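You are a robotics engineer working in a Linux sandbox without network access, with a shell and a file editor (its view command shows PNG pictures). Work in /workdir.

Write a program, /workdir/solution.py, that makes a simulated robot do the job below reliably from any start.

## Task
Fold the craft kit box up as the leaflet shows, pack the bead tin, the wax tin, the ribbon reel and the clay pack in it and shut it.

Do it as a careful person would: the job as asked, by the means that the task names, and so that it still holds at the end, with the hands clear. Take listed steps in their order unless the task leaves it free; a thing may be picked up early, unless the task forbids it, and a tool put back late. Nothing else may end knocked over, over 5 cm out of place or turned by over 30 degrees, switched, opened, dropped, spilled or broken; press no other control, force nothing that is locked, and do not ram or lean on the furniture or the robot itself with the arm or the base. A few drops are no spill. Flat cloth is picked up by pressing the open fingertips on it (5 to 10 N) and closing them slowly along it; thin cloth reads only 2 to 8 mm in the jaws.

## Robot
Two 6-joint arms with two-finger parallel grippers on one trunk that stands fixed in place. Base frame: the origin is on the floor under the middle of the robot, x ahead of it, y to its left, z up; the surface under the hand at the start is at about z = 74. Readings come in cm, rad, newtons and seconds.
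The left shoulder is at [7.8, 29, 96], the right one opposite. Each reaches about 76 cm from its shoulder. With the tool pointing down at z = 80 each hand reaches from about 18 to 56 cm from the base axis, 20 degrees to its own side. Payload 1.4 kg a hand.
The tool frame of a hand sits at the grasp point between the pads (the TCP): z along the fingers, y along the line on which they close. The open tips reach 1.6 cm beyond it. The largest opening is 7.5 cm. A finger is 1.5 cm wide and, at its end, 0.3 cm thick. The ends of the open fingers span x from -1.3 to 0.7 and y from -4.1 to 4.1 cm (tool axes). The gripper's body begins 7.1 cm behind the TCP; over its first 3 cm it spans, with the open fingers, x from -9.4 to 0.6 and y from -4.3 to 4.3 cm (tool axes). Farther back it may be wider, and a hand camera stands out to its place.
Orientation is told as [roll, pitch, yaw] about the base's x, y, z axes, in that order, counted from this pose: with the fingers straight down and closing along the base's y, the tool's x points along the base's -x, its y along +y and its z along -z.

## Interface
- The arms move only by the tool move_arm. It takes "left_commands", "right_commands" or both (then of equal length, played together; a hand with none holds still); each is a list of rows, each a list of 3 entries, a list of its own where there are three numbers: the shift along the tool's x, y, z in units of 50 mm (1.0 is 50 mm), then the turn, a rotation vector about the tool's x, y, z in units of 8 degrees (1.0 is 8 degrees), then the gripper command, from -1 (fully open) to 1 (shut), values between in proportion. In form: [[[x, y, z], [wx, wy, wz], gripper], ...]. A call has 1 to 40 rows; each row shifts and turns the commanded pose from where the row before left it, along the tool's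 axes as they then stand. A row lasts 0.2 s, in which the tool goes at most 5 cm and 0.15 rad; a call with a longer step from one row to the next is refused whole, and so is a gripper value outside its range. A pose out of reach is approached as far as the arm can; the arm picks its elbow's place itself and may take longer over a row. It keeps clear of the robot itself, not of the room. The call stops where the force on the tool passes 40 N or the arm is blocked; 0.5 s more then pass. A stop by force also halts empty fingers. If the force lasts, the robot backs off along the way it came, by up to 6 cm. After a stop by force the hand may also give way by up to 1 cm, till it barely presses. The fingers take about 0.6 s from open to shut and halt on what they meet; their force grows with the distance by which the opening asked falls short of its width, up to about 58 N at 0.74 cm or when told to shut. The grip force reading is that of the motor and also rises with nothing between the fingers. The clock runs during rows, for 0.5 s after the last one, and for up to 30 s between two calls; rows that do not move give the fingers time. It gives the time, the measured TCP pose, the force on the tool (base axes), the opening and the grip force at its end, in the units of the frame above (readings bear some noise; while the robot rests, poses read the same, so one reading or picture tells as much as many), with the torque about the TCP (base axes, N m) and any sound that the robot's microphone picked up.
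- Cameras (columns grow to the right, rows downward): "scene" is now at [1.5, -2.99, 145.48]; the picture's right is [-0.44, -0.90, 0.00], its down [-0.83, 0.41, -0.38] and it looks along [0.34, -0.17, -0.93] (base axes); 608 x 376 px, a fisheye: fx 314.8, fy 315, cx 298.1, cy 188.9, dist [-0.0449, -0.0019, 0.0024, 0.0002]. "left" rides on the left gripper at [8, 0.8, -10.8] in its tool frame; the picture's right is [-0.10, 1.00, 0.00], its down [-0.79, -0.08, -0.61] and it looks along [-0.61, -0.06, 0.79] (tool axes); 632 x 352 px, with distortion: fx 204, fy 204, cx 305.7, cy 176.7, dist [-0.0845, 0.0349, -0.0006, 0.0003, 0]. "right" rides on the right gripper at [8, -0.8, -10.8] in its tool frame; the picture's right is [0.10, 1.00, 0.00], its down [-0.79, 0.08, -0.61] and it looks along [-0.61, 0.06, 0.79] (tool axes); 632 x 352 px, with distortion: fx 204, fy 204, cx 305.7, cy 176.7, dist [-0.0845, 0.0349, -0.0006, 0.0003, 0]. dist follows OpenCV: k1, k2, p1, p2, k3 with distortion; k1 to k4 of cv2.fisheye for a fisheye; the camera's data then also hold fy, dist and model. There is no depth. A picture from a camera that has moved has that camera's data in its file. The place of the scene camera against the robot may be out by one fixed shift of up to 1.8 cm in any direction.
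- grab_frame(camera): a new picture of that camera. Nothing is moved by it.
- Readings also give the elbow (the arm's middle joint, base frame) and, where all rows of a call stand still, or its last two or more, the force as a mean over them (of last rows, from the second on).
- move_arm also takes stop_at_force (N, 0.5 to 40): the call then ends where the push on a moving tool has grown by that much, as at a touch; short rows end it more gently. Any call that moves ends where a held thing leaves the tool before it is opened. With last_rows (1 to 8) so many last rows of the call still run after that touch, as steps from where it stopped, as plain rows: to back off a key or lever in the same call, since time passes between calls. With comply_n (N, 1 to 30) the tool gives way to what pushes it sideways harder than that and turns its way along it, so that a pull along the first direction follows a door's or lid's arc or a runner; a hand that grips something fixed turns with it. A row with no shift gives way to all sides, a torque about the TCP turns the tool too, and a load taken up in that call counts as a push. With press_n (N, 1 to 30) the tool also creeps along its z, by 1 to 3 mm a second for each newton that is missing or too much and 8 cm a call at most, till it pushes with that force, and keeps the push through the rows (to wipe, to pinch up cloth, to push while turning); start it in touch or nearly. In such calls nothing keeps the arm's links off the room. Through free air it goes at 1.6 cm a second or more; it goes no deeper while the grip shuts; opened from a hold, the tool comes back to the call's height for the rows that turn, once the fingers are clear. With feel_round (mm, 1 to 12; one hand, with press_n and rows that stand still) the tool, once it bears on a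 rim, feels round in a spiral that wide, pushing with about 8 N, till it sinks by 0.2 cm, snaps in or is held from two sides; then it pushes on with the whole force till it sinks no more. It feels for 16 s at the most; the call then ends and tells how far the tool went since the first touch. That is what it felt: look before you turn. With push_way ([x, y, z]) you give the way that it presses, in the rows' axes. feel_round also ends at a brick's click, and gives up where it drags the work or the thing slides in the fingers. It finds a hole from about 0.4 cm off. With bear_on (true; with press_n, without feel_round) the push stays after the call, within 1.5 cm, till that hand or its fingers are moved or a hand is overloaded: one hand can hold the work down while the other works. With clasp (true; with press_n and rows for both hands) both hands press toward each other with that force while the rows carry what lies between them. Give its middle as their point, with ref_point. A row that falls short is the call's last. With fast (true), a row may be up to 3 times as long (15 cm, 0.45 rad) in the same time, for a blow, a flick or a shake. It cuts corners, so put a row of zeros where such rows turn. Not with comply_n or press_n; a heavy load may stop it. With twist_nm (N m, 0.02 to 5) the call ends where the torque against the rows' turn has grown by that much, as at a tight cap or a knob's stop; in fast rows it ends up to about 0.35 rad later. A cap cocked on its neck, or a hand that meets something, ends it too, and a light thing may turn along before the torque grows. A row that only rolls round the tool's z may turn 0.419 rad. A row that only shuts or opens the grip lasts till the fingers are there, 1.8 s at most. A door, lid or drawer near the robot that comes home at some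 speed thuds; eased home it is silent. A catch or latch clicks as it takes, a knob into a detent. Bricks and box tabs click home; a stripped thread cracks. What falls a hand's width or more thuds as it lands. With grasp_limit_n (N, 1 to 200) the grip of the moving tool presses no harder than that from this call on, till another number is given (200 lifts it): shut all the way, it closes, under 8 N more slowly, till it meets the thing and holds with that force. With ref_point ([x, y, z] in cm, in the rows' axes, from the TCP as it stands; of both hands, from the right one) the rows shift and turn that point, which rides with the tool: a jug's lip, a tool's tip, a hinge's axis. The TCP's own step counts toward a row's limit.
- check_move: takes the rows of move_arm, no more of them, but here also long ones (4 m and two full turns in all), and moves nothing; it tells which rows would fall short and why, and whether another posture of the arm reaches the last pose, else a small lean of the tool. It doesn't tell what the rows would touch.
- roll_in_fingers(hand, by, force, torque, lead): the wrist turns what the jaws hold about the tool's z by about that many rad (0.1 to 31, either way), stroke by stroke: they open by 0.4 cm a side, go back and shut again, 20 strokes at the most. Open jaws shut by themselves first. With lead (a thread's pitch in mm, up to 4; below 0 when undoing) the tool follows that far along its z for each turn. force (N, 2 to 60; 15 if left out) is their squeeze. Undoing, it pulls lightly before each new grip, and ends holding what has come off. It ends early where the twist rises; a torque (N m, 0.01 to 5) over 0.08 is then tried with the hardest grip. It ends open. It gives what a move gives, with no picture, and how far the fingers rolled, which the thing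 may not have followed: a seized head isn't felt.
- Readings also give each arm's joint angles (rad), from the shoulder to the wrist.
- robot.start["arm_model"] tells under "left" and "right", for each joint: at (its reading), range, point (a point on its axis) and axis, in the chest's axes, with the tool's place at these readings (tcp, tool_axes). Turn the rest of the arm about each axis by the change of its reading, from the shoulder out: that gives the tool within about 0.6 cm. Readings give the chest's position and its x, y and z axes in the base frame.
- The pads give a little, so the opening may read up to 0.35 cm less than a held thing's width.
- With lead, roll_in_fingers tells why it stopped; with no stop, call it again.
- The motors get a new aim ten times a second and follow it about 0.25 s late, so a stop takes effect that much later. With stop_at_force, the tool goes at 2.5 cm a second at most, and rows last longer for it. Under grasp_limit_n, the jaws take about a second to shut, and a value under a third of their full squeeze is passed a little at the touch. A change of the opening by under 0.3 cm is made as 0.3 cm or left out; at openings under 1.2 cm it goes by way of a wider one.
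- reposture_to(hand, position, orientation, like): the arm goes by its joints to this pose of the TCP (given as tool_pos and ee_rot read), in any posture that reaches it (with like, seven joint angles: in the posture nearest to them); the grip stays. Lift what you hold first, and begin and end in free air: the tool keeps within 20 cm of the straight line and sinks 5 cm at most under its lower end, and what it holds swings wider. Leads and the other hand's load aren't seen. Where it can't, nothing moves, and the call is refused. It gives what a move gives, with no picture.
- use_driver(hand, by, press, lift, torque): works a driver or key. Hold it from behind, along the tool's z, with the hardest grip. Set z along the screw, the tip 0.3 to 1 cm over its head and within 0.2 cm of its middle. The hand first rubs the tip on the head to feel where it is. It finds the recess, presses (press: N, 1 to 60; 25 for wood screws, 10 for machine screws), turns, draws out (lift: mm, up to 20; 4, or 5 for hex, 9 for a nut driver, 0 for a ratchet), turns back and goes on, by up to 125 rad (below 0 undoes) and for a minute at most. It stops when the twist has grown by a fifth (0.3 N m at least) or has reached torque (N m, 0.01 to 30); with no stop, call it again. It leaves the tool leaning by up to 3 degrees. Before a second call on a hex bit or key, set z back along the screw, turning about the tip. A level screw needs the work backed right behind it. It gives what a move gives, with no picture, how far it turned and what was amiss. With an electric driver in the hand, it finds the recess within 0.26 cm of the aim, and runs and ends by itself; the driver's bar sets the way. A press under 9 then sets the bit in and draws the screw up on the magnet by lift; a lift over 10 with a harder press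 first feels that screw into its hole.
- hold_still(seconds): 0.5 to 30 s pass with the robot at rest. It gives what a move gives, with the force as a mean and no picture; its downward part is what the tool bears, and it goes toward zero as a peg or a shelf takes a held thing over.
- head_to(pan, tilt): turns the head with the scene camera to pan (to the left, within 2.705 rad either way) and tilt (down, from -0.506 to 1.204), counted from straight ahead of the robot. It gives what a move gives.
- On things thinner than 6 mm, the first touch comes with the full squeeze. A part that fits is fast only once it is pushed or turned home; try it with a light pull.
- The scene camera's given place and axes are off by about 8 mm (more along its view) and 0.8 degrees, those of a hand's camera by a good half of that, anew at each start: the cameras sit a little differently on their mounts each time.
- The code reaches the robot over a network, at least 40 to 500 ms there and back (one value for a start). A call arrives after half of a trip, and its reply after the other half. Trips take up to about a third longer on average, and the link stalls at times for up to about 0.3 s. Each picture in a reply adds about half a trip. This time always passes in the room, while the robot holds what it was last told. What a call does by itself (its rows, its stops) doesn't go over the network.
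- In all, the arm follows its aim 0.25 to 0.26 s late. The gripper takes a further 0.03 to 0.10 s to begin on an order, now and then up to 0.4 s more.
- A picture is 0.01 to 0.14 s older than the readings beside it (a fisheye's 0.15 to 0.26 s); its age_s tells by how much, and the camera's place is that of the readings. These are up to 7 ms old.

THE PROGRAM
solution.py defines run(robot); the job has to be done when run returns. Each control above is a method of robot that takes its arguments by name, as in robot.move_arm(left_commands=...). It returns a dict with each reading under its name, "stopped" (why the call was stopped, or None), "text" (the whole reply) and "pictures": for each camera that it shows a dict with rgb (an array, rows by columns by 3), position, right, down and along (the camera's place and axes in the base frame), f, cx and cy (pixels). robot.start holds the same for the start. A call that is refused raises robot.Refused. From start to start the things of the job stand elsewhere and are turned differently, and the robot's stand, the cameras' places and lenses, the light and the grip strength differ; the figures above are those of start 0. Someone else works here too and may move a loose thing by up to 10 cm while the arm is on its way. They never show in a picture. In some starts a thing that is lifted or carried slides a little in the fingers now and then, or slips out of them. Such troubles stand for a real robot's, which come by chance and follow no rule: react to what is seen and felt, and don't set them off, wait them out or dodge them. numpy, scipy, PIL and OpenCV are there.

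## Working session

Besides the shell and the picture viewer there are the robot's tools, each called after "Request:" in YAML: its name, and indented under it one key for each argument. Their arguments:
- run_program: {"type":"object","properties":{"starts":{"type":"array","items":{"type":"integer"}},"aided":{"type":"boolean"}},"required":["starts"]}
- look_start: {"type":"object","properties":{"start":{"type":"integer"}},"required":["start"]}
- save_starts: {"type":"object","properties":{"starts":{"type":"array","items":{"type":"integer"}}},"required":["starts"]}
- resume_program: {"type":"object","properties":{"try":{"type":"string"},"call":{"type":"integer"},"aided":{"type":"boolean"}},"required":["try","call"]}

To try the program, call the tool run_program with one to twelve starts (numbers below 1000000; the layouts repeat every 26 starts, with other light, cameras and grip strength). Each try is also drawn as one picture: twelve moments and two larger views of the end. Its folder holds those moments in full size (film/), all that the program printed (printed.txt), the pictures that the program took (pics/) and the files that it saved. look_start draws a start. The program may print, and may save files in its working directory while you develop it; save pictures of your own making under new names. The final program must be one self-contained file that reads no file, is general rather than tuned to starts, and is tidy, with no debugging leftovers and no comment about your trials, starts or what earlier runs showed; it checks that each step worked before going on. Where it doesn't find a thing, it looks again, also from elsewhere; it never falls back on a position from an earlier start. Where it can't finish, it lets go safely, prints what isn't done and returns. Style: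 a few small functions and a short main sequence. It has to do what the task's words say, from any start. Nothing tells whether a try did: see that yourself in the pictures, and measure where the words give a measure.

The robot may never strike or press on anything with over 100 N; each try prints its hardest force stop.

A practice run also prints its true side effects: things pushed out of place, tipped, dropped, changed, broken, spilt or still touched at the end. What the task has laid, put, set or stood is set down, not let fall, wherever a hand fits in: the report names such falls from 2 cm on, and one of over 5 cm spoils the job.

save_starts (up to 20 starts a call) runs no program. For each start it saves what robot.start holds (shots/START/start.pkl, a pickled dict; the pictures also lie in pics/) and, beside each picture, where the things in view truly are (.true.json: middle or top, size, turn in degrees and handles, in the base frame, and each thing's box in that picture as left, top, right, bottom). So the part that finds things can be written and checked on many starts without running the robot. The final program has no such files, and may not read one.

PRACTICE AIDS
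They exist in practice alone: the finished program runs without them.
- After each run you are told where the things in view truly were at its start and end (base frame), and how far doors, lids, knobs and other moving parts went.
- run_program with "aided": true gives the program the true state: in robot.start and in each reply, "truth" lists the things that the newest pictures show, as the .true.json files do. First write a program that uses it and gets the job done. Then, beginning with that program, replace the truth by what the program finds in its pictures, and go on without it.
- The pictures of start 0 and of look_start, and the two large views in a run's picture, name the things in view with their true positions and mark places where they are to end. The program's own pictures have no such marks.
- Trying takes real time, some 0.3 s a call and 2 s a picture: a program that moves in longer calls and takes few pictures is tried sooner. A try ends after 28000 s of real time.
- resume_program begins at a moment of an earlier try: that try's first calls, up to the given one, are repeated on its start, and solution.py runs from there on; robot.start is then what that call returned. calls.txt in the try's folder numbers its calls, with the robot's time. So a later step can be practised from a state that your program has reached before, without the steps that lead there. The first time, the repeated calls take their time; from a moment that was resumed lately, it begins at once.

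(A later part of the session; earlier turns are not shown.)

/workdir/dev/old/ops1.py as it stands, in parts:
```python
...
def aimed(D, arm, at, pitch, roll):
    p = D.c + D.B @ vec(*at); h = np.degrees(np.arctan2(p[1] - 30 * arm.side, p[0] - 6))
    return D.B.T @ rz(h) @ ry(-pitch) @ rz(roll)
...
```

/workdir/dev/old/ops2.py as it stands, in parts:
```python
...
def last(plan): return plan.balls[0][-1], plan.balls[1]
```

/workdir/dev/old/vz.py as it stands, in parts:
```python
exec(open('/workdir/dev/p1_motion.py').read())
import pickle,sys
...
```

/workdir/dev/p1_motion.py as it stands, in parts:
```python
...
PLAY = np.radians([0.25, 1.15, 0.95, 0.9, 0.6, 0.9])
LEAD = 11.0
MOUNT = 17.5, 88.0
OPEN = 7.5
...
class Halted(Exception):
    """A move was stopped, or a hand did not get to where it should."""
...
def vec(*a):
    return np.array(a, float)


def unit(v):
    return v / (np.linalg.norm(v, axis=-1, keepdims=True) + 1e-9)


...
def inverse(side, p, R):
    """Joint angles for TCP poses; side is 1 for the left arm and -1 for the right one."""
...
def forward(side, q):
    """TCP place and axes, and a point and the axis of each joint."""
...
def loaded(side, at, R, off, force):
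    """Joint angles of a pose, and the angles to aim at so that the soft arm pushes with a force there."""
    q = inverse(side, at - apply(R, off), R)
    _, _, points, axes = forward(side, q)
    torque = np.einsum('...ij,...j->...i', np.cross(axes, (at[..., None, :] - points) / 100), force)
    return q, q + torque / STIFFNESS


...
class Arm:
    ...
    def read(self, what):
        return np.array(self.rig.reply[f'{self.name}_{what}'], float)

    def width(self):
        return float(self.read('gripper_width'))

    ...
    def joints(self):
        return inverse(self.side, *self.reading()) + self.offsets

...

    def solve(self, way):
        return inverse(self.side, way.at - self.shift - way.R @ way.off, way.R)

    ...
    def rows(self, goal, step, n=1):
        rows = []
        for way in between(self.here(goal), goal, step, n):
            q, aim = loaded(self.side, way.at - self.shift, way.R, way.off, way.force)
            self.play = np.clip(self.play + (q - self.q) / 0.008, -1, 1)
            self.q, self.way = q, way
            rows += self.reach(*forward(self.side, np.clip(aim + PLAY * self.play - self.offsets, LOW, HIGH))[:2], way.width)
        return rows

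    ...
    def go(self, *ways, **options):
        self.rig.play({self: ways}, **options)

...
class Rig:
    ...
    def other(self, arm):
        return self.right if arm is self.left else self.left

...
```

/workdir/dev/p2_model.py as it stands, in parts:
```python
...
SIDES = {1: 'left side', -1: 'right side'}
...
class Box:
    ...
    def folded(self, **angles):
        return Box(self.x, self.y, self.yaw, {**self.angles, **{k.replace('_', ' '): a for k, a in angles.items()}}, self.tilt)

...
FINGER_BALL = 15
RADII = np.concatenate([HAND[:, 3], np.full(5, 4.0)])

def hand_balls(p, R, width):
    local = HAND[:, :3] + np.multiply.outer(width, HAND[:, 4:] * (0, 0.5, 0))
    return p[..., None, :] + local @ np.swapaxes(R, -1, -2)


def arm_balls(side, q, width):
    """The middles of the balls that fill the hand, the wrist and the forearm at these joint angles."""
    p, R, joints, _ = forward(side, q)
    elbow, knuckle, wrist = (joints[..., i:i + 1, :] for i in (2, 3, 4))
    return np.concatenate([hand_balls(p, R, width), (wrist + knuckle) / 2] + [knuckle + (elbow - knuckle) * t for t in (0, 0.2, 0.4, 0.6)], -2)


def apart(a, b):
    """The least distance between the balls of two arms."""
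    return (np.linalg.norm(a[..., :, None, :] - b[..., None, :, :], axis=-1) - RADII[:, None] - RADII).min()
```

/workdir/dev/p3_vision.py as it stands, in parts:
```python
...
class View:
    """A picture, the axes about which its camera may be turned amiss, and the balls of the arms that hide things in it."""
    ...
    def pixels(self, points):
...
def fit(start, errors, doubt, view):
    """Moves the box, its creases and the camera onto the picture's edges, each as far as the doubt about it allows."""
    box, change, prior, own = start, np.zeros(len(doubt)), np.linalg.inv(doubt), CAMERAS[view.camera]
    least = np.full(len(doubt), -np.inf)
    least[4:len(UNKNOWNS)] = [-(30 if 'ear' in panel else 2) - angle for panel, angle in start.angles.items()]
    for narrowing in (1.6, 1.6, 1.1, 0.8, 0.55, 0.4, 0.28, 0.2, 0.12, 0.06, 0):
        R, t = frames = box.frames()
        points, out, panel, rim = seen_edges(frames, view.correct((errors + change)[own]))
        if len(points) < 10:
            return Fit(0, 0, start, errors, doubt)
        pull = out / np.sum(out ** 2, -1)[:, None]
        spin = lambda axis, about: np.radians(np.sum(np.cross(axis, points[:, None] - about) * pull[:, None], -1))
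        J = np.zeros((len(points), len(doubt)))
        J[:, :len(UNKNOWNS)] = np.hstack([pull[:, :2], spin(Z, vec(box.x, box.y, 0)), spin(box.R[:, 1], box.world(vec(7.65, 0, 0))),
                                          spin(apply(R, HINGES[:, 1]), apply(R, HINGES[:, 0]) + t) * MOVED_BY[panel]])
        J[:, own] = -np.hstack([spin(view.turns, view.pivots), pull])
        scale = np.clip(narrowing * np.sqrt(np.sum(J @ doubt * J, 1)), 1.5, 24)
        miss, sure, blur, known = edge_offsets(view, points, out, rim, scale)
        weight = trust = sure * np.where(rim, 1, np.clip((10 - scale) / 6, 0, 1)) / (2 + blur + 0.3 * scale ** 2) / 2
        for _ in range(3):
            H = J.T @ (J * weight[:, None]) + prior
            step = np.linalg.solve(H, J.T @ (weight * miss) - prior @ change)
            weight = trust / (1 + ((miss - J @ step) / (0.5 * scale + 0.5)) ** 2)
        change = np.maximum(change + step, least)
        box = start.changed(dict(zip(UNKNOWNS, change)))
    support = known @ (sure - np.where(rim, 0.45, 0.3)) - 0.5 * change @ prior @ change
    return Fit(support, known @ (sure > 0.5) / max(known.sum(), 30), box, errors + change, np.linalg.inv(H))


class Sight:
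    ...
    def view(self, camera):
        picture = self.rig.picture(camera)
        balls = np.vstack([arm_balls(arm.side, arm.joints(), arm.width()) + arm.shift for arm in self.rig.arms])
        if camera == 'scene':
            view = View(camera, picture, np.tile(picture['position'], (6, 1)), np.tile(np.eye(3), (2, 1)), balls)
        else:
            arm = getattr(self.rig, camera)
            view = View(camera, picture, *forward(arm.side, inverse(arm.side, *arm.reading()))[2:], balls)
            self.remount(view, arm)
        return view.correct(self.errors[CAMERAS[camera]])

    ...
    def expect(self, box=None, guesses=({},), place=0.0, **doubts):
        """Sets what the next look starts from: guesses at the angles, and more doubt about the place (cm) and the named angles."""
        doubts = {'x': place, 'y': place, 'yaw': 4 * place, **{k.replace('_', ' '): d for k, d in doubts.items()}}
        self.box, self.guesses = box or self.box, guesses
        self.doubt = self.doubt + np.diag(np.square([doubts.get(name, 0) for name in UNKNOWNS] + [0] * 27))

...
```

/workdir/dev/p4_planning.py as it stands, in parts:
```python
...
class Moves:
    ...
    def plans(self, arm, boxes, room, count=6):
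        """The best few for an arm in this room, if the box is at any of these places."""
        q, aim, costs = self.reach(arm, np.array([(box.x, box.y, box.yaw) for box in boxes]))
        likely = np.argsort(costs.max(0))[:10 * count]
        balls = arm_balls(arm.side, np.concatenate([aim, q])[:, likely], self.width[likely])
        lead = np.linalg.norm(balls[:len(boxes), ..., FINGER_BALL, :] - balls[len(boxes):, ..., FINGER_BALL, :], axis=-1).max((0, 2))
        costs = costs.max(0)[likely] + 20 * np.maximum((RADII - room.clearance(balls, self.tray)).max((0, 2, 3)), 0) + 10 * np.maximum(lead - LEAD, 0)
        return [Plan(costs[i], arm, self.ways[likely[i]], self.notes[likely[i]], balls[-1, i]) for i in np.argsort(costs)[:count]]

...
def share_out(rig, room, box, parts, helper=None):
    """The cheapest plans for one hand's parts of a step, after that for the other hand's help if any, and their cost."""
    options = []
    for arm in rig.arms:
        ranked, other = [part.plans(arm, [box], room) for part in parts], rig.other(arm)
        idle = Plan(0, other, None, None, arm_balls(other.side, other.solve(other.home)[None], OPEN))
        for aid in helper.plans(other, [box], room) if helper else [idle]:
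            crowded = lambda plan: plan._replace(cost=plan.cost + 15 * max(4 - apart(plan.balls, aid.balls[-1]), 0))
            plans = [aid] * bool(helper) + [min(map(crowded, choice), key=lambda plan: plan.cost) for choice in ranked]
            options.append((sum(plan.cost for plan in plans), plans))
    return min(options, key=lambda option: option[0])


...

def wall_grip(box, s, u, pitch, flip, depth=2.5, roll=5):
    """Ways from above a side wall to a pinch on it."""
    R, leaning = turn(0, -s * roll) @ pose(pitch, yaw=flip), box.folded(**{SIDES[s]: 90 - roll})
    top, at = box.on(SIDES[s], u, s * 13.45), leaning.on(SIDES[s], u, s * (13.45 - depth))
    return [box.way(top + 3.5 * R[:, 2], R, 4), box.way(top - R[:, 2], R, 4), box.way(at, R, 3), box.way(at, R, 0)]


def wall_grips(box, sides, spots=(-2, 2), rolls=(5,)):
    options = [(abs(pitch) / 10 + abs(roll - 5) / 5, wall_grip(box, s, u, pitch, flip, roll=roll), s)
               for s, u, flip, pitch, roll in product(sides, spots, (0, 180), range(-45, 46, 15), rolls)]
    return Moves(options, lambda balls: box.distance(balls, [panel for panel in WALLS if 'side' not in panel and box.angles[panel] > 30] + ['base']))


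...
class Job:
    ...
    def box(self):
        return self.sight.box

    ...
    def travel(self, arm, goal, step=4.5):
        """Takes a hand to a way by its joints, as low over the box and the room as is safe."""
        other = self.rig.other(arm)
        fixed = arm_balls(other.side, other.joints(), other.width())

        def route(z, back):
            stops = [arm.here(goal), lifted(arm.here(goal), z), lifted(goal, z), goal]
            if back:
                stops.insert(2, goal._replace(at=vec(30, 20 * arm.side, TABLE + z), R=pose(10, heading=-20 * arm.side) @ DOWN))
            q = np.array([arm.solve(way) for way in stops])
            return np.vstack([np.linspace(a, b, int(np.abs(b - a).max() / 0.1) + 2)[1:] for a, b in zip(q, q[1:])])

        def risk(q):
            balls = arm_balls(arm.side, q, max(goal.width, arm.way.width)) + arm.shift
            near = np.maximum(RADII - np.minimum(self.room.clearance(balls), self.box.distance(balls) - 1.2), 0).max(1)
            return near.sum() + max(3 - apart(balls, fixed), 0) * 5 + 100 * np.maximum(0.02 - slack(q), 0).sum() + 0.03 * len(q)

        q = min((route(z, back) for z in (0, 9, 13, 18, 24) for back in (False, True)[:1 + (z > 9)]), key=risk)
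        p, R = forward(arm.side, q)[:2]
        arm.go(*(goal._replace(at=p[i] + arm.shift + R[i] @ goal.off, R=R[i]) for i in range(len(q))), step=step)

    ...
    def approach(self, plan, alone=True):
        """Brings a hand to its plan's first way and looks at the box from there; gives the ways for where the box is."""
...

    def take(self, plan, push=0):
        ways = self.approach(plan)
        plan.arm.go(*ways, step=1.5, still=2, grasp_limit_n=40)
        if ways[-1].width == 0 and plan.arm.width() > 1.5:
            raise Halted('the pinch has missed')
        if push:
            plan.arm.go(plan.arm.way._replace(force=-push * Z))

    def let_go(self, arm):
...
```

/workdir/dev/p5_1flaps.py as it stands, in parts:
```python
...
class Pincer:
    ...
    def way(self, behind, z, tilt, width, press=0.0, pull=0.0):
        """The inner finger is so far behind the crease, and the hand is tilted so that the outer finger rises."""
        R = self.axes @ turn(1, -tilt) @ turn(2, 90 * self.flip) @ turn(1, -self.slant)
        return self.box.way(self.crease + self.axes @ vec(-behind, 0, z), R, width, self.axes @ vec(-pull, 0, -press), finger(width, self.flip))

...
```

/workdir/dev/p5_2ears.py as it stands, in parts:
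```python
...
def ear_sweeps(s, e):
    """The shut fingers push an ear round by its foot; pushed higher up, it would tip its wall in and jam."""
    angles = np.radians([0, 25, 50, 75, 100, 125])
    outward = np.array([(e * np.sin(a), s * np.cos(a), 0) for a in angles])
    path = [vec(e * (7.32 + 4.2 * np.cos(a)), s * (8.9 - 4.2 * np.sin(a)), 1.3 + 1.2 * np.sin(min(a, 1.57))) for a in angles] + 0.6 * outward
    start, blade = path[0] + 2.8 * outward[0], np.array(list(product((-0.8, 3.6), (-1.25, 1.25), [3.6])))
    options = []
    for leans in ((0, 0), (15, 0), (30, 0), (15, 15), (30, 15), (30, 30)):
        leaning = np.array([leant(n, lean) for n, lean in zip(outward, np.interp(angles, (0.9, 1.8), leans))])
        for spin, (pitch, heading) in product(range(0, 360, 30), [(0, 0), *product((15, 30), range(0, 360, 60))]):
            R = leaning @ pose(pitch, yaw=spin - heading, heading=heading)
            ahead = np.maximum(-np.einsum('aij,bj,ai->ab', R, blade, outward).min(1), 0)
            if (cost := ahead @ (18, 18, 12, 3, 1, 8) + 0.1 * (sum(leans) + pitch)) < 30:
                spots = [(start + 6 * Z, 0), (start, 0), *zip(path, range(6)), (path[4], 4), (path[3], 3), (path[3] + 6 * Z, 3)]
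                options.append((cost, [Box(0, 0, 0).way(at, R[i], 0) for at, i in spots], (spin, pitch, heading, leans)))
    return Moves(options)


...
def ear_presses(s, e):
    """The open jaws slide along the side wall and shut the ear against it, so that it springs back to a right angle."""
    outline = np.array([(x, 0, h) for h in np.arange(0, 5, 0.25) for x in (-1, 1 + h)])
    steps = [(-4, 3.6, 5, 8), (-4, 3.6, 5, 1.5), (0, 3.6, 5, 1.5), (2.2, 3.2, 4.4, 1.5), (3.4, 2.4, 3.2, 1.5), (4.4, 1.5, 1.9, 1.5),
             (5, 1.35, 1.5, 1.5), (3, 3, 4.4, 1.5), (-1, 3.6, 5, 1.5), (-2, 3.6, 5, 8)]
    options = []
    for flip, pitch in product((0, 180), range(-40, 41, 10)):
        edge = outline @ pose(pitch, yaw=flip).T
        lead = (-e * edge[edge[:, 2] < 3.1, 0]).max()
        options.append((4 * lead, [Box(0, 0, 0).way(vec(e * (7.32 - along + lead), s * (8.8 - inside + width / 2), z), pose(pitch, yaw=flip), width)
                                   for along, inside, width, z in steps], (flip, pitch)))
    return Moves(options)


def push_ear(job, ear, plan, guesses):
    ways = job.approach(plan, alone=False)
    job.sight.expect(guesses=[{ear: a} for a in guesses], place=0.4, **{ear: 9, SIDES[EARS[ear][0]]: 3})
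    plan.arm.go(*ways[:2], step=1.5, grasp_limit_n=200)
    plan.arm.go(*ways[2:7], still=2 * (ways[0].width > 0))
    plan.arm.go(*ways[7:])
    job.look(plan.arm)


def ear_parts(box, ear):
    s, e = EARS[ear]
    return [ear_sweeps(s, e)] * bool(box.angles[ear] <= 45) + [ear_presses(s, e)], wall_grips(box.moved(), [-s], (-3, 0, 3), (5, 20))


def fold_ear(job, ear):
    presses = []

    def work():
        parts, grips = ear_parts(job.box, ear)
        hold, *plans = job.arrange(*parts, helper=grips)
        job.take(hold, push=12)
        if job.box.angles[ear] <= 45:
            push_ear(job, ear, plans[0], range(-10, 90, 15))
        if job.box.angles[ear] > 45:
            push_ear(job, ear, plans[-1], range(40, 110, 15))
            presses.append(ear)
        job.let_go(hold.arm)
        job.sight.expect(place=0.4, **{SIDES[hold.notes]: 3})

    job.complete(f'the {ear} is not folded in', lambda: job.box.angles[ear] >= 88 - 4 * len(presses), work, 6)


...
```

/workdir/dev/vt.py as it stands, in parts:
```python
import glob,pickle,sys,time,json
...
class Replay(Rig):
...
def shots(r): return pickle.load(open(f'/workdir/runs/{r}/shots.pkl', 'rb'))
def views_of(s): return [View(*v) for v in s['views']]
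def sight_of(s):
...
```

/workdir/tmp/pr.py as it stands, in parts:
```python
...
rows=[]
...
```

```bash
cd /workdir && cat > tmp/pr2.py <<'EOF'
exec(open('/workdir/dev/vt.py').read())
rows=pickle.load(open('tmp/probe.pkl','rb'))
S=[];QA=[];QB=[];K=[]
for side,qa,qs,k in rows:
    if k is None: S.append(side);QA.append(qa);QB.append(qs[-1]);K.append(0)
    else:
        S.append(side);QA.append(qa);QB.append((qs[k]+qs[k-1])/2);K.append(1)
S,QA,QB,K=map(np.array,(S,QA,QB,K))
def geo(sides,Q):
    o=[forward(s,q) for s,q in zip(sides,Q)]; return [np.array([x[i] for x in o]) for i in range(3)]
GA,GB=geo(S,QA),geo(-S,QB)
def balls(G,sides,m,n):
    p,R,J=G; h=m[:4*n].reshape(n,4); loc=h[None,:,:3]*np.stack([np.ones(len(p)),sides,np.ones(len(p))],-1)[:,None]
    c=p[:,None]+np.einsum('aij,abj->abi',R,loc); e,k,w=J[:,2:3],J[:,3:4],J[:,4:5]; r=m[4*n:]
    return np.concatenate([c,w,(w+k)/2,k]+[k+(e-k)*t for t in (.15,.3,.45,.6,.8,1)],1),np.concatenate([h[:,3],[r[0],(r[0]+r[1])/2,r[1]],np.full(6,r[2])])
def gap(m,n):
    (A,r),(B,_)=balls(GA,S,m,n),balls(GB,-S,m,n)
    return (np.linalg.norm(A[:,:,None]-B[:,None],axis=-1)-r[:,None]-r).min((1,2))
def res(m,n,m0):
    g=gap(m,n); return np.concatenate([np.where(K==1,g,np.minimum(g,0)),.05*(m-m0)])
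for init in ([(-4.4,0,-7,5),(-4.4,0,-12,4),(-1,0,-2,2),(8,0,-11,2)],
             [(-4.4,3,-8,4),(-4.4,-3,-8,4),(-4.4,0,-13,4),(-1,0,-1,2),(8,0,-11,2),(3,0,-12,1)],
             [(-7,3,-7,3),(-7,-3,-7,3),(-2,3,-7,3),(-2,-3,-7,3),(-4.4,0,-13,4),(-.5,0,0,1.5),(-2,0,-3,2),(8,0,-11,2),(3,0,-12,1)]):
    n=len(init); m0=np.concatenate([np.ravel(init),[4,4,4.]]).astype(float)
    r=least_squares(res,m0,args=(n,m0),loss='soft_l1',f_scale=.5,max_nfev=150); g=gap(r.x,n)
    print(r.x[:4*n].reshape(n,4),r.x[4*n:],np.percentile(g[K==1],[0,2,10,50,90,98,100]),np.percentile(g[K==0],[0,10]))
EOF
python3 tmp/pr2.py
```

```text
[[ -5.5   2.  -13.9   4.9]
 [ -4.9  -7.   -2.9   0.3]
 [-14.5  -1.    4.    1.2]
 [ 13.4   1.7  -9.7  -1.9]] [6.7 6.4 0.6] [-3.8 -2.7 -1.3  0.   1.3  3.1  5.3] [-4.3 -0.5]
[[ -7.3   1.3 -13.1   3.4]
 [ -5.5  -5.5  -5.6   0.5]
 [ -3.8   1.4 -13.5   3.2]
 [  4.   -0.3  -0.9   1.2]
 [ 20.8  -2.5  -5.1   1.8]
 [  8.2   0.8 -12.1  -1.3]] [6.7 6.4 1.3] [-3.8 -2.  -1.1 -0.   1.4  3.7  4.4] [-4.3 -0.6]
[[ -5.2   3.8 -12.1   3.1]
 [-11.4 -14.8  -7.3  -2.2]
 [-10.6  -0.2  -2.3   0.2]
 [ -1.8  -8.8 -13.8  -1.9]
 [ -6.2  -0.  -15.6   5.4]
 [  5.2  -3.1   9.    1.5]
 [ -1.2   2.7  -3.5   0.8]
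 [ 22.8  -2.8  -4.2   3.2]
 [  8.7   1.1 -11.5  -1. ]] [6.3 6.4 1.3] [-3.3 -1.9 -1.1  0.1  1.1  2.5  3.4] [-3.6 -0.8]
```

```bash
cd /workdir && cat > tmp/pr3.py <<'EOF'
exec(open('tmp/pr2.py').read().split('def balls')[0])
def segs(G):
    p,R,J=G; t=np.linspace(0,1,15)[None,:,None]; T=lambda *v:(p+R@vec(*v))[:,None]
    e,k,w=J[:,2:3],J[:,3:4],J[:,4:5]; L=lambda a,b:a+(b-a)*t
    return dict(upper=L(J[:,1:2],e),fore=L(e,k),link=L(k,w),wr=L(w,T(-4.4,0,-9)),body=L(T(-4.4,-3,-7),T(-4.4,3,-7)),bodyx=L(T(-8,0,-7),T(0,0,-7)),fing=L(T(0,0,-5),T(0,0,0)),cam=L(T(8,0,-11),T(8,0,-11)),w2t=L(w,T(0,0,0)))
A,B=segs(GA),segs(GB); ks=list(A)
for i,a in enumerate(ks):
    for b in ks[i:]:
        d=np.minimum(*[np.linalg.norm(X[:,:,None]-Y[:,None],axis=-1).min((1,2)) for X,Y in ((A[a],B[b]),(A[b],B[a]))])
        x=np.sort(d[K==1]); y=np.sort(d[K==0])
        if x[25]-x[0]<3.2: print(a,b,x[[0,2,5,10,15,25,40,60,100]],y[:3])
EOF
python3 tmp/pr3.py
```

```text
fore wr [10.3 11.2 11.4 12.1 12.3 12.8 13.4 13.7 14.3] [ 9.4 10.9 11.2]
fore w2t [10.3 11.  11.4 12.3 12.5 13.  13.4 13.8 14.3] [ 9.6 10.9 11.2]
link link [ 9.6 10.2 11.2 11.7 12.1 12.3 12.6 13.  13.5] [ 9.   9.4 12.3]
link wr [ 8.8  9.2 10.1 10.6 10.8 11.  11.4 12.1 12.6] [8.8 9.  9.6]
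link cam [ 4.6  4.7  4.9  5.4  6.   6.8  8.8 10.9 15.1] [3.5 5.7 6.4]
link w2t [ 8.4  9.5 10.  10.6 11.  11.3 11.9 12.3 12.8] [8.1 8.4 8.8]
wr wr [ 7.3  7.8  8.1  8.8  9.4 10.  10.6 10.9 12.2] [7.8 8.1 8.2]
wr body [ 4.2  4.7  5.2  6.2  6.9  7.4  7.9  8.5 10. ] [5.  5.1 5.2]
wr bodyx [3.8 4.5 5.  6.  6.1 6.6 7.1 8.  9.8] [3.9 4.1 4.2]
wr cam [ 3.7  4.   4.3  4.6  5.   5.9  7.5  9.  12.7] [3.  3.5 3.7]
fing w2t [ 4.5  4.9  5.5  6.1  6.6  7.6  9.  10.3 12.5] [2.6 2.7 3. ]
cam w2t [ 3.2  4.   4.4  4.9  5.1  5.5  7.1  8.7 12.1] [2.9 3.1 3.5]
```

```bash
cd /workdir && cat > tmp/pr4.py <<'EOF'
import pickle,re,collections,numpy as np
P=pickle.load(open('runs/055_start0/probe.pkl','rb'))
c=collections.Counter((p[0],re.sub(r'[\d.]+(, \d+)*','N',p[3])) for p in P)
for k,v in c.most_common(14): print(v,k)
EOF
python3 tmp/pr4.py
```

```text
145 (1, 'right hand would fall short: row N (row N: the arm would meet the other arm; short by N cm and N rad; another posture of the arm reaches the last pose)')
120 (-1, 'left hand would fall short: row N (row N: the arm would meet the other arm; short by N cm and N rad; another posture of the arm reaches the last pose)')
41 (-1, 'every row is in reach')
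39 (1, 'every row is in reach')
35 (1, "right hand would fall short: row N (row N: the arm would meet the robot's body; short by N cm and N rad; another posture of the arm reaches the last pose)")
25 (-1, "left hand would fall short: row N (row N: the arm would meet the robot's body; short by N cm and N rad; another posture of the arm reaches the last pose)")
2 (1, "right hand would fall short: row N (row N: the arm would meet the robot's body; short by N cm and N rad; no clear posture reaches the last pose from here; it does with the tool turned by [-NN, -N] rad about the base axes)")
2 (-1, 'left hand would fall short: row N (row N: the arm would meet the other arm; short by N cm and N rad; no clear posture reaches the last pose from here; it does with the tool turned by [NNN] rad about the base axes)')
1 (-1, "left hand would fall short: row N (row N: the arm would meet the robot's body; short by N cm and N rad; no clear posture reaches the last pose from here; it does with the tool turned by [NNN] rad about the base axes)")
1 (1, "left hand would fall short: row N (row N: the arm would meet the robot's body; short by N cm and N rad; no clear posture reaches the last pose from here; it does with the tool turned by [-NN, -N] rad about the base axes)\nright hand would fall short: row N (row N: the arm would meet the robot's body; short by N cm and N rad; another posture of the arm reaches the last pose)")
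1 (-1, "left hand would fall short: row N (row N: the arm would meet the robot's body; short by N cm and N rad; no clear posture reaches the last pose from here)\nright hand would fall short: row N (row N: the arm would meet the robot's body; short by N cm and N rad; no clear posture reaches the last pose from here; it does with the tool turned by [-NN, -N] rad about the base axes)")
1 (1, 'right hand would fall short: row N (row N: the arm would meet the other arm; short by N cm and N rad; no clear posture reaches the last pose from here; it does with the tool turned by [NN, -N] rad about the base axes)')
1 (1, 'right hand would fall short: row N (row N: the arm would meet the other arm; short by N cm and N rad; no clear posture reaches the last pose from here; it does with the tool turned by [-NN, -N] rad about the base axes)')
1 (1, "right hand would fall short: row N (row N: the arm would meet the robot's body; short by N cm and N rad; no clear posture reaches the last pose from here; it does with the tool turned by [N, -NN] rad about the base axes)")
```

```bash
cd /workdir && cat > tmp/pr5.py <<'EOF'
exec(open('tmp/pr2.py').read().split('def balls')[0])
# all free configurations
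FS,FA,FB=[],[],[]
for side,qa,qs,k in rows:
    for q in qs[max(0,(k or len(qs))-3):k]: FS.append(side);FA.append(qa);FB.append(q)
FS,FA,FB=map(np.array,(FS,FA,FB)); HA,HB=geo(FS,FA),geo(-FS,FB)
loc=[(x,y,z) for x in (-8,-4.4,-1) for y in (-4,0,4) for z in (-7,-10)]+[(-4.4,0,-13),(-4.4,0,-15),(0,0,0),(-1,0,-3),(8,0,-11),(4,0,-12)]
names=[str(l) for l in loc]+['w','wk','k','f1','f2','f3','f4','wx+','wx-','wy+','wy-','ky+','ky-']
def pts(G,sides):
    p,R,J=G; c=p[:,None]+np.einsum('aij,bj->abi',R,np.array(loc,float)); e,k,w=J[:,2:3],J[:,3:4],J[:,4:5]
    y=unit(np.cross(Z,k-J[:,0:1]))*sides[:,None,None]; x=np.cross(y*sides[:,None,None],unit(k-w))
    return np.concatenate([c,w,(w+k)/2,k]+[k+(e-k)*t for t in (.2,.4,.6,.8)]+[w+3*x,w-3*x,w+3*y,w-3*y,k+3*y,k-3*y],1)
def D(a,b):
    d=np.linalg.norm(a[:,:,None]-b[:,None],axis=-1); return np.minimum(d,d.transpose(0,2,1))
free=D(pts(HA,FS),pts(HB,-FS)).min(0); Db=D(pts(GA,S),pts(GB,-S))[K==1]
hit=Db<free+.3; left=np.ones(len(Db),bool)
for _ in range(25):
    c=hit[left].sum(0); i,j=np.unravel_index(c.argmax(),c.shape); print(names[i],names[j],'%.1f'%free[i,j],c.max(),end=' | '); left&=~hit[:,i,j]
print(left.sum())
EOF
python3 tmp/pr5.py
```

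```text
wx+ wx+ 9.4 19 | (8, 0, -11) wx+ 4.4 7 | wx+ ky- 8.0 7 | (-4.4, 0, -10) ky- 9.6 6 | wx+ wy- 6.6 5 | (-8, -4, -7) (-4.4, 0, -15) 4.9 4 | (-8, 4, -10) wx+ 4.8 4 | f2 wy- 12.2 4 | f4 wx+ 12.4 4 | (-8, -4, -7) wx- 4.9 3 | (-4.4, -4, -7) (-1, 0, -7) 3.7 3 | (-4.4, 0, -15) (8, 0, -11) 4.1 3 | (4, 0, -12) wx+ 4.7 3 | k ky- 7.5 3 | (-8, -4, -7) wx+ 4.8 2 | (-8, -4, -10) (-8, 0, -10) 2.9 2 | (-8, -4, -10) wx- 5.8 2 | (-8, 0, -10) wx+ 6.1 2 | (-4.4, -4, -7) (-4.4, 4, -10) 4.2 2 | (-1, -4, -7) (4, 0, -12) 3.2 2 | (-1, -4, -7) wx- 8.5 2 | (-1, -4, -7) ky+ 13.3 2 | (-1, 4, -7) (8, 0, -11) 1.3 2 | f1 f4 12.4 2 | (-8, -4, -7) (-8, 4, -10) 1.3 1 | 154
```

```bash
cd /workdir && cat > tmp/pr6.py <<'EOF'
exec(open('tmp/pr2.py').read().split('def balls')[0])
def frames(G,sides):
    p,R,J=G; e,k,w=J[:,2],J[:,3],J[:,4]; y=unit(np.cross(Z,k-J[:,0])); z=unit(k-w); x=np.cross(y,z); s=sides[:,None]
    f=unit(e-k); return [(p,R*np.stack([s*0+1,s,s*0+1],-1)),(w,np.stack([x,y*s,z],-1)),(k,np.stack([np.cross(y,f),y*s,f],-1))]
FA,FB=frames(GA,S),frames(GB,-S)
init=[(0,-7,3,-7.5,2.5),(0,-7,-3,-7.5,2.5),(0,-2,3,-7.5,2.5),(0,-2,-3,-7.5,2.5),(0,-4.4,0,-12,3.5),(0,8,0,-11,1.5),(0,-1,0,-2,1),
      (1,3,0,0,4),(1,-3,0,0,3),(1,0,2,7.4,4),(1,0,-2,7.4,4),(2,0,0,6,4),(2,0,0,12,4),(2,0,0,18,4)]
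W=[i[0] for i in init]; m0=np.array([i[1:] for i in init],float).ravel()
def gap(m,soft=None):
    h=m.reshape(-1,4); A,B=(np.stack([F[w][0]+F[w][1]@c for w,c in zip(W,h[:,:3])],1) for F in (FA,FB))
    d=(np.linalg.norm(A[:,:,None]-B[:,None],axis=-1)-h[:,3][:,None]-h[:,3]).reshape(len(A),-1)
    if soft is None: return d.min(1)
    w=np.exp(-(d-d.min(1)[:,None])/soft); return (w*d).sum(1)/w.sum(1)
def res(m,soft):
    g=gap(m,soft); return np.concatenate([np.where(K==1,g,np.minimum(g,0)),.15*(m-m0)])
m=m0
for soft in (.7,.3,.1): m=least_squares(res,m,args=(soft,),loss='soft_l1',f_scale=.7,max_nfev=40).x
g=gap(m); print(np.c_[W,m.reshape(-1,4)],np.percentile(g[K==1],[0,2,10,50,90,98,100]),np.percentile(g[K==0],[0,10]))
EOF
python3 tmp/pr6.py
```

```text
[[  0.  -11.3   2.2  -6.8   0.2]
 [  0.   -8.6  -4.3  -6.8   0.4]
 [  0.   -2.7   2.2  -7.3   1.3]
 [  0.   -1.   -4.2  -7.    0.8]
 [  0.   -4.7   0.1 -16.3   3.7]
 [  0.    8.8   0.6 -12.    1.2]
 [  0.   -0.9   0.3  -1.7   1.3]
 [  1.    6.7  -0.1  -0.9   3.2]
 [  1.    0.7  -0.2   5.4   4.5]
 [  1.   -0.4   1.5   7.3   3.3]
 [  1.    6.2   0.4   1.9   3.6]
 [  2.   -0.1   0.    0.6   4.8]
 [  2.    1.3   0.4  12.    3.2]
 [  2.   -3.7  -1.1  17.8   1.9]] [-1.1 -0.7 -0.5 -0.   0.5  1.   1.8] [-0.5 -0.2]
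```

```bash
cd /workdir && cat dev/reg.py; time python3 dev/reg.py '05[34]*' | cut -c1-200 | tail -50
```

```text
# regression of saved looks against truth: reg.py run-glob...
exec(open('/workdir/dev/vt.py').read())
errs = []
for pat in sys.argv[1:]:
  for d in sorted(glob.glob('/workdir/runs/' + pat)):
    r = d.split('/')[-1]; out = []
    for i, s in enumerate(shots(r)):
        keys = {k.replace('_', ' ') for q in s['guesses'] for k in q}
        if not keys or 'craft kit box' not in s['T']: continue
        g = sight_of(s); ok = g.update(views_of(s)); b = true_box(s['T'])
        for k in keys:
            if not any(NAMES.get(m[14:], m[14:]) == k and t['when'] >= s['cp']['n'] - 3 for m, t in s['T'].items()): continue
            e = g.box.angles[k] - b.angles[k]; errs.append(e)
            if abs(e) > 5 or not ok: out.append('#%d%s %s %d/%d' % (i, '' if ok else '!', SHORT[k], g.box.angles[k], b.angles[k]))
    if out: print(r, *out)
print(len(errs), 'median', np.median(errs).round(1), 'p50,80,95', np.percentile(np.abs(errs), (50, 80, 95)))
053_start0 #16 lbe 56/62 #24 rfe 4/56 #28 rfe 63/58 #38 rfe 66/60 #42 rfe 68/62 #46 rfe 97/88 #52 lfe 7/-1 #55 lfe 8/-1 #58 lfe 8/-1
054_start13 #4 rbe 0/65 #24 rfe 47/52
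21 median 0.5 p50,80,95 [ 5.   9.1 52.1]
real	0m30.368s
user	0m30.080s
sys	0m0.312s
```

```bash
cd /workdir && python3 - <<'EOF'
def sub(f, *pairs):
    p='/workdir/dev/'+f; s=open(p).read()
    for a,b in pairs:
        assert s.count(a)==1,(f,a,s.count(a)); s=s.replace(a,b)
    open(p,'w').write(s)
open('/workdir/dev/sub.py','w').write('''def sub(f, *pairs):
    p='/workdir/dev/'+f; s=open(p).read()
    for a,b in pairs:
        assert s.count(a)==1,(f,a,s.count(a)); s=s.replace(a,b)
    open(p,'w').write(s)
''')
sub('p2_model.py',
 ("np.full(5, 4.0)])", "(3.7, 4.5, 4.7, 3.7, 3.5, 3.3)])"),
 ("    p, R, joints, _ = forward(side, q)\n", "    p, R, joints, axes = forward(side, q)\n"),
 ("    return np.concatenate([hand_balls(p, R, width), (wrist + knuckle) / 2] + [knuckle + (elbow - knuckle) * t for t in (0, 0.2, 0.4, 0.6)], -2)",
  "    return np.concatenate([hand_balls(p, R, width), wrist + 6.6 * side * axes[..., 4:5, :], (wrist + knuckle) / 2]\n                          + [knuckle + (elbow - knuckle) * t for t in (0, 0.2, 0.4, 0.6)], -2)"))
sub('p3_vision.py',
 ("    support = known @ (sure - np.where(rim, 0.45, 0.3)) - 0.5 * change @ prior @ change",
  "    pixels = view.pixels(points)\n    crowd = np.exp(-np.sum((pixels[:, None] - pixels) ** 2, -1) / 18).sum(1)\n    support = known / crowd @ (sure - np.where(rim, 0.45, 0.3)) - 0.25 * change @ prior @ change"))
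EOF
python3 tmp/pr.py | tail -26 | head -6;  (python3 dev/reg.py '05[34]*' 051_start{4,10} | cut -c1-200 > tmp/r1.txt &); python3 dev/reg.py '052*' 051_start{12,14} | cut -c1-200; sleep 5; cat tmp/r1.txt
```

```text
[-3.1 -2.4 -1.6 -1.  -0.5  0.2  1.9]
(29, 29) 54 [-2.  -1.   0.3]
(29, 30) 34 [-2.2 -0.9  0.1]
(29, 31) 25 [-1.3 -0.5  0.4]
(14, 29) 16 [-3.1 -2.1 -1.1]
(10, 14) 11 [-2.8 -2.1 -1.2]Traceback (most recent call last):
  File "/workdir/dev/reg.py", line 10, in <module>
    g = sight_of(s); ok = g.update(views_of(s)); b = true_box(s['T'])
                          ~~~~~~~~^^^^^^^^^^^^^
  File "/workdir/dev/p3_vision.py", line 238, in update
    _, seen, belief = max((self.follow(self.box.folded(**guess), views) for guess in self.guesses), key=lambda option: option[0])
                      ~~~^^^^^^^^^^^^^^^^^^^^^^^^^^^^^^^^^^^^^^^^^^^^^^^^^^^^^^^^^^^^^^^^^^^^^^^^^^^^^^^^^^^^^^^^^^^^^^^^^^^^^^^^
  File "/workdir/dev/p3_vision.py", line 238, in <genexpr>
    _, seen, belief = max((self.follow(self.box.folded(**guess), views) for guess in self.guesses), key=lambda option: option[0])
                           ~~~~~~~~~~~^^^^^^^^^^^^^^^^^^^^^^^^^^^^^^^^^
  File "/workdir/dev/p3_vision.py", line 230, in follow
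    found = fit(box, errors, doubt + np.diag(drift ** 2), view)
  File "/workdir/dev/p3_vision.py", line 164, in fit
    points, out, panel, rim = seen_edges(frames, view.correct((errors + change)[own]))
                              ~~~~~~~~~~^^^^^^^^^^^^^^^^^^^^^^^^^^^^^^^^^^^^^^^^^^^^^^
  File "/workdir/dev/p3_vision.py", line 134, in seen_edges
    keep = (inner == panel) & ((outer < 0) | ~flush & (beyond > far - 0.6)) & view.clear(points)
                                                                              ~~~~~~~~~~^^^^^^^^
  File "/workdir/dev/p3_vision.py", line 52, in clear
    return (gaps > radii)[:, np.linalg.norm(self.balls - self.eye, axis=-1) > 7.5].all(1) & ~(behind & (self.eye[2] > MOUNT[1]))
            ^^^^^^^^^^^^
ValueError: operands could not be broadcast together with shapes (962,68) (70,) 
Traceback (most recent call last):
  File "/workdir/dev/reg.py", line 10, in <module>
    g = sight_of(s); ok = g.update(views_of(s)); b = true_box(s['T'])
                          ~~~~~~~~^^^^^^^^^^^^^
  File "/workdir/dev/p3_vision.py", line 238, in update
    _, seen, belief = max((self.follow(self.box.folded(**guess), views) for guess in self.guesses), key=lambda option: option[0])
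                      ~~~^^^^^^^^^^^^^^^^^^^^^^^^^^^^^^^^^^^^^^^^^^^^^^^^^^^^^^^^^^^^^^^^^^^^^^^^^^^^^^^^^^^^^^^^^^^^^^^^^^^^^^^^
  File "/workdir/dev/p3_vision.py", line 238, in <genexpr>
    _, seen, belief = max((self.follow(self.box.folded(**guess), views) for guess in self.guesses), key=lambda option: option[0])
                           ~~~~~~~~~~~^^^^^^^^^^^^^^^^^^^^^^^^^^^^^^^^^
  File "/workdir/dev/p3_vision.py", line 230, in follow
    found = fit(box, errors, doubt + np.diag(drift ** 2), view)
  File "/workdir/dev/p3_vision.py", line 164, in fit
    points, out, panel, rim = seen_edges(frames, view.correct((errors + change)[own]))
                              ~~~~~~~~~~^^^^^^^^^^^^^^^^^^^^^^^^^^^^^^^^^^^^^^^^^^^^^^
  File "/workdir/dev/p3_vision.py", line 134, in seen_edges
    keep = (inner == panel) & ((outer < 0) | ~flush & (beyond > far - 0.6)) & view.clear(points)
                                                                              ~~~~~~~~~~^^^^^^^^
  File "/workdir/dev/p3_vision.py", line 52, in clear
    return (gaps > radii)[:, np.linalg.norm(self.balls - self.eye, axis=-1) > 7.5].all(1) & ~(behind & (self.eye[2] > MOUNT[1]))
            ^^^^^^^^^^^^
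ValueError: operands could not be broadcast together with shapes (962,68) (70,) 
```

```bash
cd /workdir && python3 - <<'EOF'
exec(open('dev/sub.py').read())
sub('vt.py', ("def views_of(s): return [View(*v) for v in s['views']]", "def views_of(s): return [View(*v[:4], v[4] if len(v[4]) == 70 else np.insert(v[4], [29, 63], v[4][[29, 63]], 0)) for v in s['views']]"))
EOF
(python3 dev/reg.py '05[34]*' 051_start{4,10} | cut -c1-200 > tmp/r1.txt &); python3 dev/reg.py '052*' 051_start{12,14} | cut -c1-200; sleep 5; cat tmp/r1.txt
```

```text
052_start10 #4 LS 24/29 #6 LS 80/66 #11 LS 70/78 #13 LS 72/81 #15 LS 89/83
052_start20 #2 LS 22/13 #26 RS 24/33
051_start12 #16 LS 8/14
051_start14 #8 LS 11/0 #14 LS 20/13
73 median -0.3 p50,80,95 [1.  3.3 8.6]
053_start0 #28 rfe 63/58 #42 rfe 68/62 #46 rfe 97/88 #52 lfe 4/-1 #55 lfe 4/-1 #58 lfe 4/-1
051_start10 #12 LS 12/19 #14 LS 47/31
39 median 0.5 p50,80,95 [2.4 5.  7.4]
```

```bash
cd /workdir && python3 - <<'EOF'
exec(open('dev/sub.py').read())
sub('p1_motion.py',
 ("""            q, aim = loaded(self.side, way.at - self.shift, way.R, way.off, way.force)
""", """            q, aim = loaded(self.side, way.at - self.shift, way.R, way.off, way.force)
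            aim = q + (aim - q) * LEAD / max(LEAD, np.linalg.norm(np.diff(forward(self.side, np.array([q, aim]))[0], axis=0)))
"""),
 ("LEAD = 11.0", "LEAD = 11.5"),
 ("""    def solve(self, way):""", """    def balls(self):
        \"\"\"The arm's balls where it is and where it is aimed.\"\"\"
        return arm_balls(self.side, np.array([self.joints(), inverse(self.side, *self.aim) + self.offsets]), self.width()) + self.shift

    def solve(self, way):"""))
sub('p3_vision.py', ("np.vstack([arm_balls(arm.side, arm.joints(), arm.width()) + arm.shift for arm in self.rig.arms])", "np.vstack([arm.balls()[0] for arm in self.rig.arms])"))
sub('p4_planning.py',
 ("self.notes[likely[i]], balls[-1, i]) for", "self.notes[likely[i]], balls[[-1, len(boxes) - 1], i]) for"),
 ("arm_balls(other.side, other.solve(other.home)[None], OPEN))", "arm_balls(other.side, other.solve(other.home)[None, None], OPEN))"),
 ("15 * max(4 - apart(plan.balls, aid.balls[-1]), 0))", "15 * max(2.5 - apart(plan.balls, aid.balls[:, -1:]), 0))"),
 ("fixed = arm_balls(other.side, other.joints(), other.width())", "fixed = other.balls()[:, None]"),
 ("max(3 - apart(balls, fixed), 0) * 5", "max(2.5 - apart(balls, fixed), 0) * 10"),
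 ("def wall_grip(box, s, u, pitch, flip, depth=2.5, roll=5):", "def wall_grip(box, s, u, pitch, flip, roll=5, push=0):"),
 ("s * (13.45 - depth))", "s * 10.95)"),
 ("box.way(at, R, 3), box.way(at, R, 0)]", "box.way(at, R, 3), box.way(at, R, 0), box.way(at, R, 0, (0, 0, -push))]"),
 ("def wall_grips(box, sides, spots=(-2, 2), rolls=(5,)):", "def wall_grips(box, sides, spots=(-2, 2), rolls=(5,), push=0):"),
 ("flip, roll=roll), s)", "flip, roll, push), s)"),
 ("""    def take(self, plan, push=0):
        ways = self.approach(plan)
        plan.arm.go(*ways, step=1.5, still=2, grasp_limit_n=40)
        if ways[-1].width == 0 and plan.arm.width() > 1.5:
            raise Halted('the pinch has missed')
        if push:
            plan.arm.go(plan.arm.way._replace(force=-push * Z))
""", """    def take(self, plan):
        \"\"\"Gets hold of the box; a side that is pinched comes to stand as the jaws do.\"\"\"
        *ways, last = self.approach(plan)
        plan.arm.go(*ways, step=1.5, still=2 * (last.width == 0), grasp_limit_n=40)
        if last.width == 0:
            self.sight.expect(self.box.folded(**{SIDES[plan.notes]: 82}), **{SIDES[plan.notes]: 5})
            if plan.arm.width() > 1.5:
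                raise Halted('the pinch has missed')
        if last.force.any():
            plan.arm.go(last)
"""))
sub('p5_2ears.py',
 ("1.3 + 1.2 * np.sin(min(a, 1.57))", "1.7 + 0.8 * np.sin(min(a, 1.57))"),
 ("""[(-4, 3.6, 5, 8), (-4, 3.6, 5, 1.5), (0, 3.6, 5, 1.5), (2.2, 3.2, 4.4, 1.5), (3.4, 2.4, 3.2, 1.5), (4.4, 1.5, 1.9, 1.5),
             (5, 1.35, 1.5, 1.5), (3, 3, 4.4, 1.5), (-1, 3.6, 5, 1.5), (-2, 3.6, 5, 8)]""",
  """[(-4, 3.6, 6.4, 8), (-4, 3.6, 6.4, 1.7), (0, 3.6, 6.4, 1.6), (2.4, 3.3, 5.6, 1.5), (3.6, 2.4, 3.4, 1.5), (4.5, 1.5, 1.9, 1.5),
             (5, 1.35, 1.5, 1.5), (3, 3, 4.6, 1.5), (-1, 3.6, 6, 1.5), (-2, 3.6, 6, 8)]"""),
 ("(-3, 0, 3), (5, 20))", "(-3, 0, 3), (5, 20), push=12)"),
 ("job.take(hold, push=12)", "job.take(hold)"),
 ("plan.arm.go(*ways[:2], step=1.5, grasp_limit_n=200)\n    plan.arm.go(*ways[2:7], still=2 * (ways[0].width > 0))", "plan.arm.go(*ways[:7], still=2 * (ways[0].width > 0), grasp_limit_n=200)"),
 (">= 88 - 4 * len(presses)", ">= 84 - 6 * len(presses)"))
EOF
(python3 dev/mock.py "raise_sides(job); job.notes=[]; fold_ears(job)" $(seq 0 12) > tmp/m1.txt 2>&1 &) ; python3 dev/mock.py "raise_sides(job); job.notes=[]; fold_ears(job)" $(seq 13 25) > tmp/m2.txt 2>&1; sleep 10; cat tmp/m1.txt tmp/m2.txt
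```

```text
0 (37,16,-8) l0+r17+r11 >l0(52,15,2) r14+l15+l4 l0+r7+r4 >l0(40,6,42) r10+l8+l4 | c83 t269 p58 cpu13/7
1 (33,11,43) >l0(37,12,43) r2+l16+l4 >l0(37,9,63) l0+r8+r9 >l0(46,27,63) l2+r59+r13 >l2(31,24,-7) l0+r27+r34 | c99 t322 p70 cpu28/14 apart(1.37, 'work')
2 (34,14,-19) l0+r7+r4 >r0(49,0,-19) r0+l12+l4 >r0(52,6,-19) l2+r7+r6 >r0(37,0,41) r0+l8+l4 | c90 t280 p64 cpu10/3
3 (29,14,48) l0+r12+r9 r2+l15+l4 >l0(52,15,-2) r6+l11+l4 >l0(37,15,-2) l0+r27+r11 | c86 t267 p61 cpu15/4
4 (38,19,0) >l0(46,15,-20) r1+l16+l9 >l0(52,18,0) l0+r7+r4 >l0(37,15,-10) r24+l52+l4 l0+r30+r12 | c92 t300 p64 cpu15/7
5 (39,15,9) >l2(55,12,-11) l2+r7+r4 >l2(52,9,19) r2+l12+l6 >l0(43,6,29) r2+l40+l4 >l0(40,21,-51) l0+r9+r3 | c91 t293 p64 cpu14/4
6 (33,18,53) l2+r8+r4 >l0(34,21,23) r2+l8+l4 >l0(43,24,93) l2+r17+r4 >l0(37,18,93) r2+l28+l3 | c96 t321 p67 cpu14/6
7 (35,19,-8) >l0(40,24,-58) l0+r15+r3 >l0(37,24,-48) r0+l15+l4 >l0(37,6,22) r0+l8+l4 >l0(52,18,2) l0+r7+r4 | c91 t295 p64 cpu10/2
8 (45,17,-37) r0+l11+l4 >l0(43,15,-27) l0+r16+r11 >l2(55,15,-7) l2+r7+r4 >l2(46,6,43) r2+l9+l4 | c87 t278 p61 cpu7/1
9 (35,16,2) >l0(37,15,32) r2+l8+l4 >l2(52,18,2) l0+r7+r4 r3+l11+l4 >l0(43,24,-58) l0+r12+r3 | c90 t284 p64 cpu10/2
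10 (40,20,-33) >l0(43,21,-33) r3+l6+l4 >l0(43,24,-63) l0+r12+r4 >l0(40,9,17) r0+l21+l4 >l2(55,15,-3) l1+r7+r4 | c91 t303 p64 cpu9/1
11 (35,20,-13) l0+r17+r11 >l0(43,12,-33) r0+l20+l4 >l2(49,9,-23) l0+r9+r4 >r7(34,12,27) r10+l12+l4 | c90 t280 p64 cpu12/3
12 (42,11,9) l0+r16+r4 >l0(52,6,19) r4+l11+l6 l0+r11+r4 >l0(58,0,59) r8+l72+l15 | c87 t278 p61 cpu18/11 room(-2.56, 'work', 2, array([52., 23., 96.]))
13 (33,12,-1) >l0(37,15,-31) l3+r9+r4 >l0(43,9,-31) r0+l12+l16 >l0(49,3,-1) l0+r11+r14 >l0(37,0,19) r2+l27+l4 | c91 t286 p64 cpu16/4
14 (34,7,69) r0+l6+l3 >l1(40,9,59) l0+r8+r4 >l0(55,24,9) r12+l33+l4 >l73(31,21,9) l2+r28+r15 | c96 t325 p67 cpu25/12 room(-4.4, 'work', 27, array([17., 25., 88.]))
15 (39,17,29) >l0(43,24,39) l0+r8+r4 >l0(43,12,29) r2+l9+l4 >l0(52,18,9) r3+l24+l6 >l0(34,24,-11) >l0(31,21,-41) l0+r16+r3 | c104 t321 p73 cpu15/4
16 (36,17,-33) l0+r9+r4 >l0(43,12,-33) r0+l12+l4 >l0(49,9,-33) l2+r10+r4 >r0(37,3,27) r0+l7+l4 | c86 t273 p61 cpu9/2
17 (40,11,8) r0+l18+l4 >l0(52,12,-2) l0+r7+r4 r3+l9+l4 >l0(40,12,-52) l0+r6+r3 | c82 t262 p58 cpu6/1
18 (31,15,-14) l0+r16+r9 >l0(43,12,-24) r0+l12+l16 >r0(52,9,-34) l2+r7+r3 >r0(31,9,26) r0+l18+l4 | c91 t281 p64 cpu11/3 apart(1.04, 'slide')
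19 (48,21,-2) l0+r11+r9 >l0(52,15,-2) r9+l11+l4 >l0(49,12,28) r40+l100+l6 >l0(49,15,-22) FAILED no place was found where the hands can reach the box | c81 t250 p54 cpu14/6 room(-4.25, 'work', 29, array([54., 36., 94.]))
20 (39,16,59) r2+l31+l4 >l0(43,15,39) l0+r8+r4 >l0(55,21,29) r41+l24+l4 >l0(34,21,-1) l0+r28+r15 | c91 t294 p64 cpu22/14 room(-4.64, 'work', 0, array([18., 23., 88.]))
21 (42,20,38) >l0(46,18,8) r2+l27+l6 >l0(46,18,38) l2+r10+r4 >l0(52,24,28) r20+l25+l4 >l0(43,18,68) FAILED no place was found where the hands can reach the box | c90 t280 p60 cpu19/7 room(-2.06, 'work', 2, array([34., 37., 82.]))
22 (33,11,5) >l0(34,15,-25) l0+r9+r4 >l0(43,9,-25) r0+l8+l12 >l2(55,6,-25) l2+r7+r4 >r2(37,0,25) r0+l13+l4 | c90 t285 p64 cpu10/2 apart(1.49, 'work')
23 (31,20,-13) >l0(31,12,-13) l0+r14+r4 >l0(34,6,17) r28+l95+l4 >l13(46,9,-33) >r0(49,6,-33) l2+r10+r4 >l3(52,12,17) r4+l19+l6 | c108 t336 p73 cpu28/14 room(-3.09, 'work', 29, array([45., 25., 96.]))
24 (40,20,-15) >l0(43,21,-45) r2+l8+l4 >l0(46,27,-75) l5+r13+r4 >l0(40,9,5) r0+l18+l4 >l2(52,15,-15) l0+r7+r6 | c91 t306 p64 cpu9/1
25 (29,15,4) >l0(31,12,34) r0+l9+l4 >l3(55,15,-6) l2+r8+r4 r3+l14+l4 >l3(52,6,-46) l2+r16+r11 | c90 t277 p64 cpu12/3
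```

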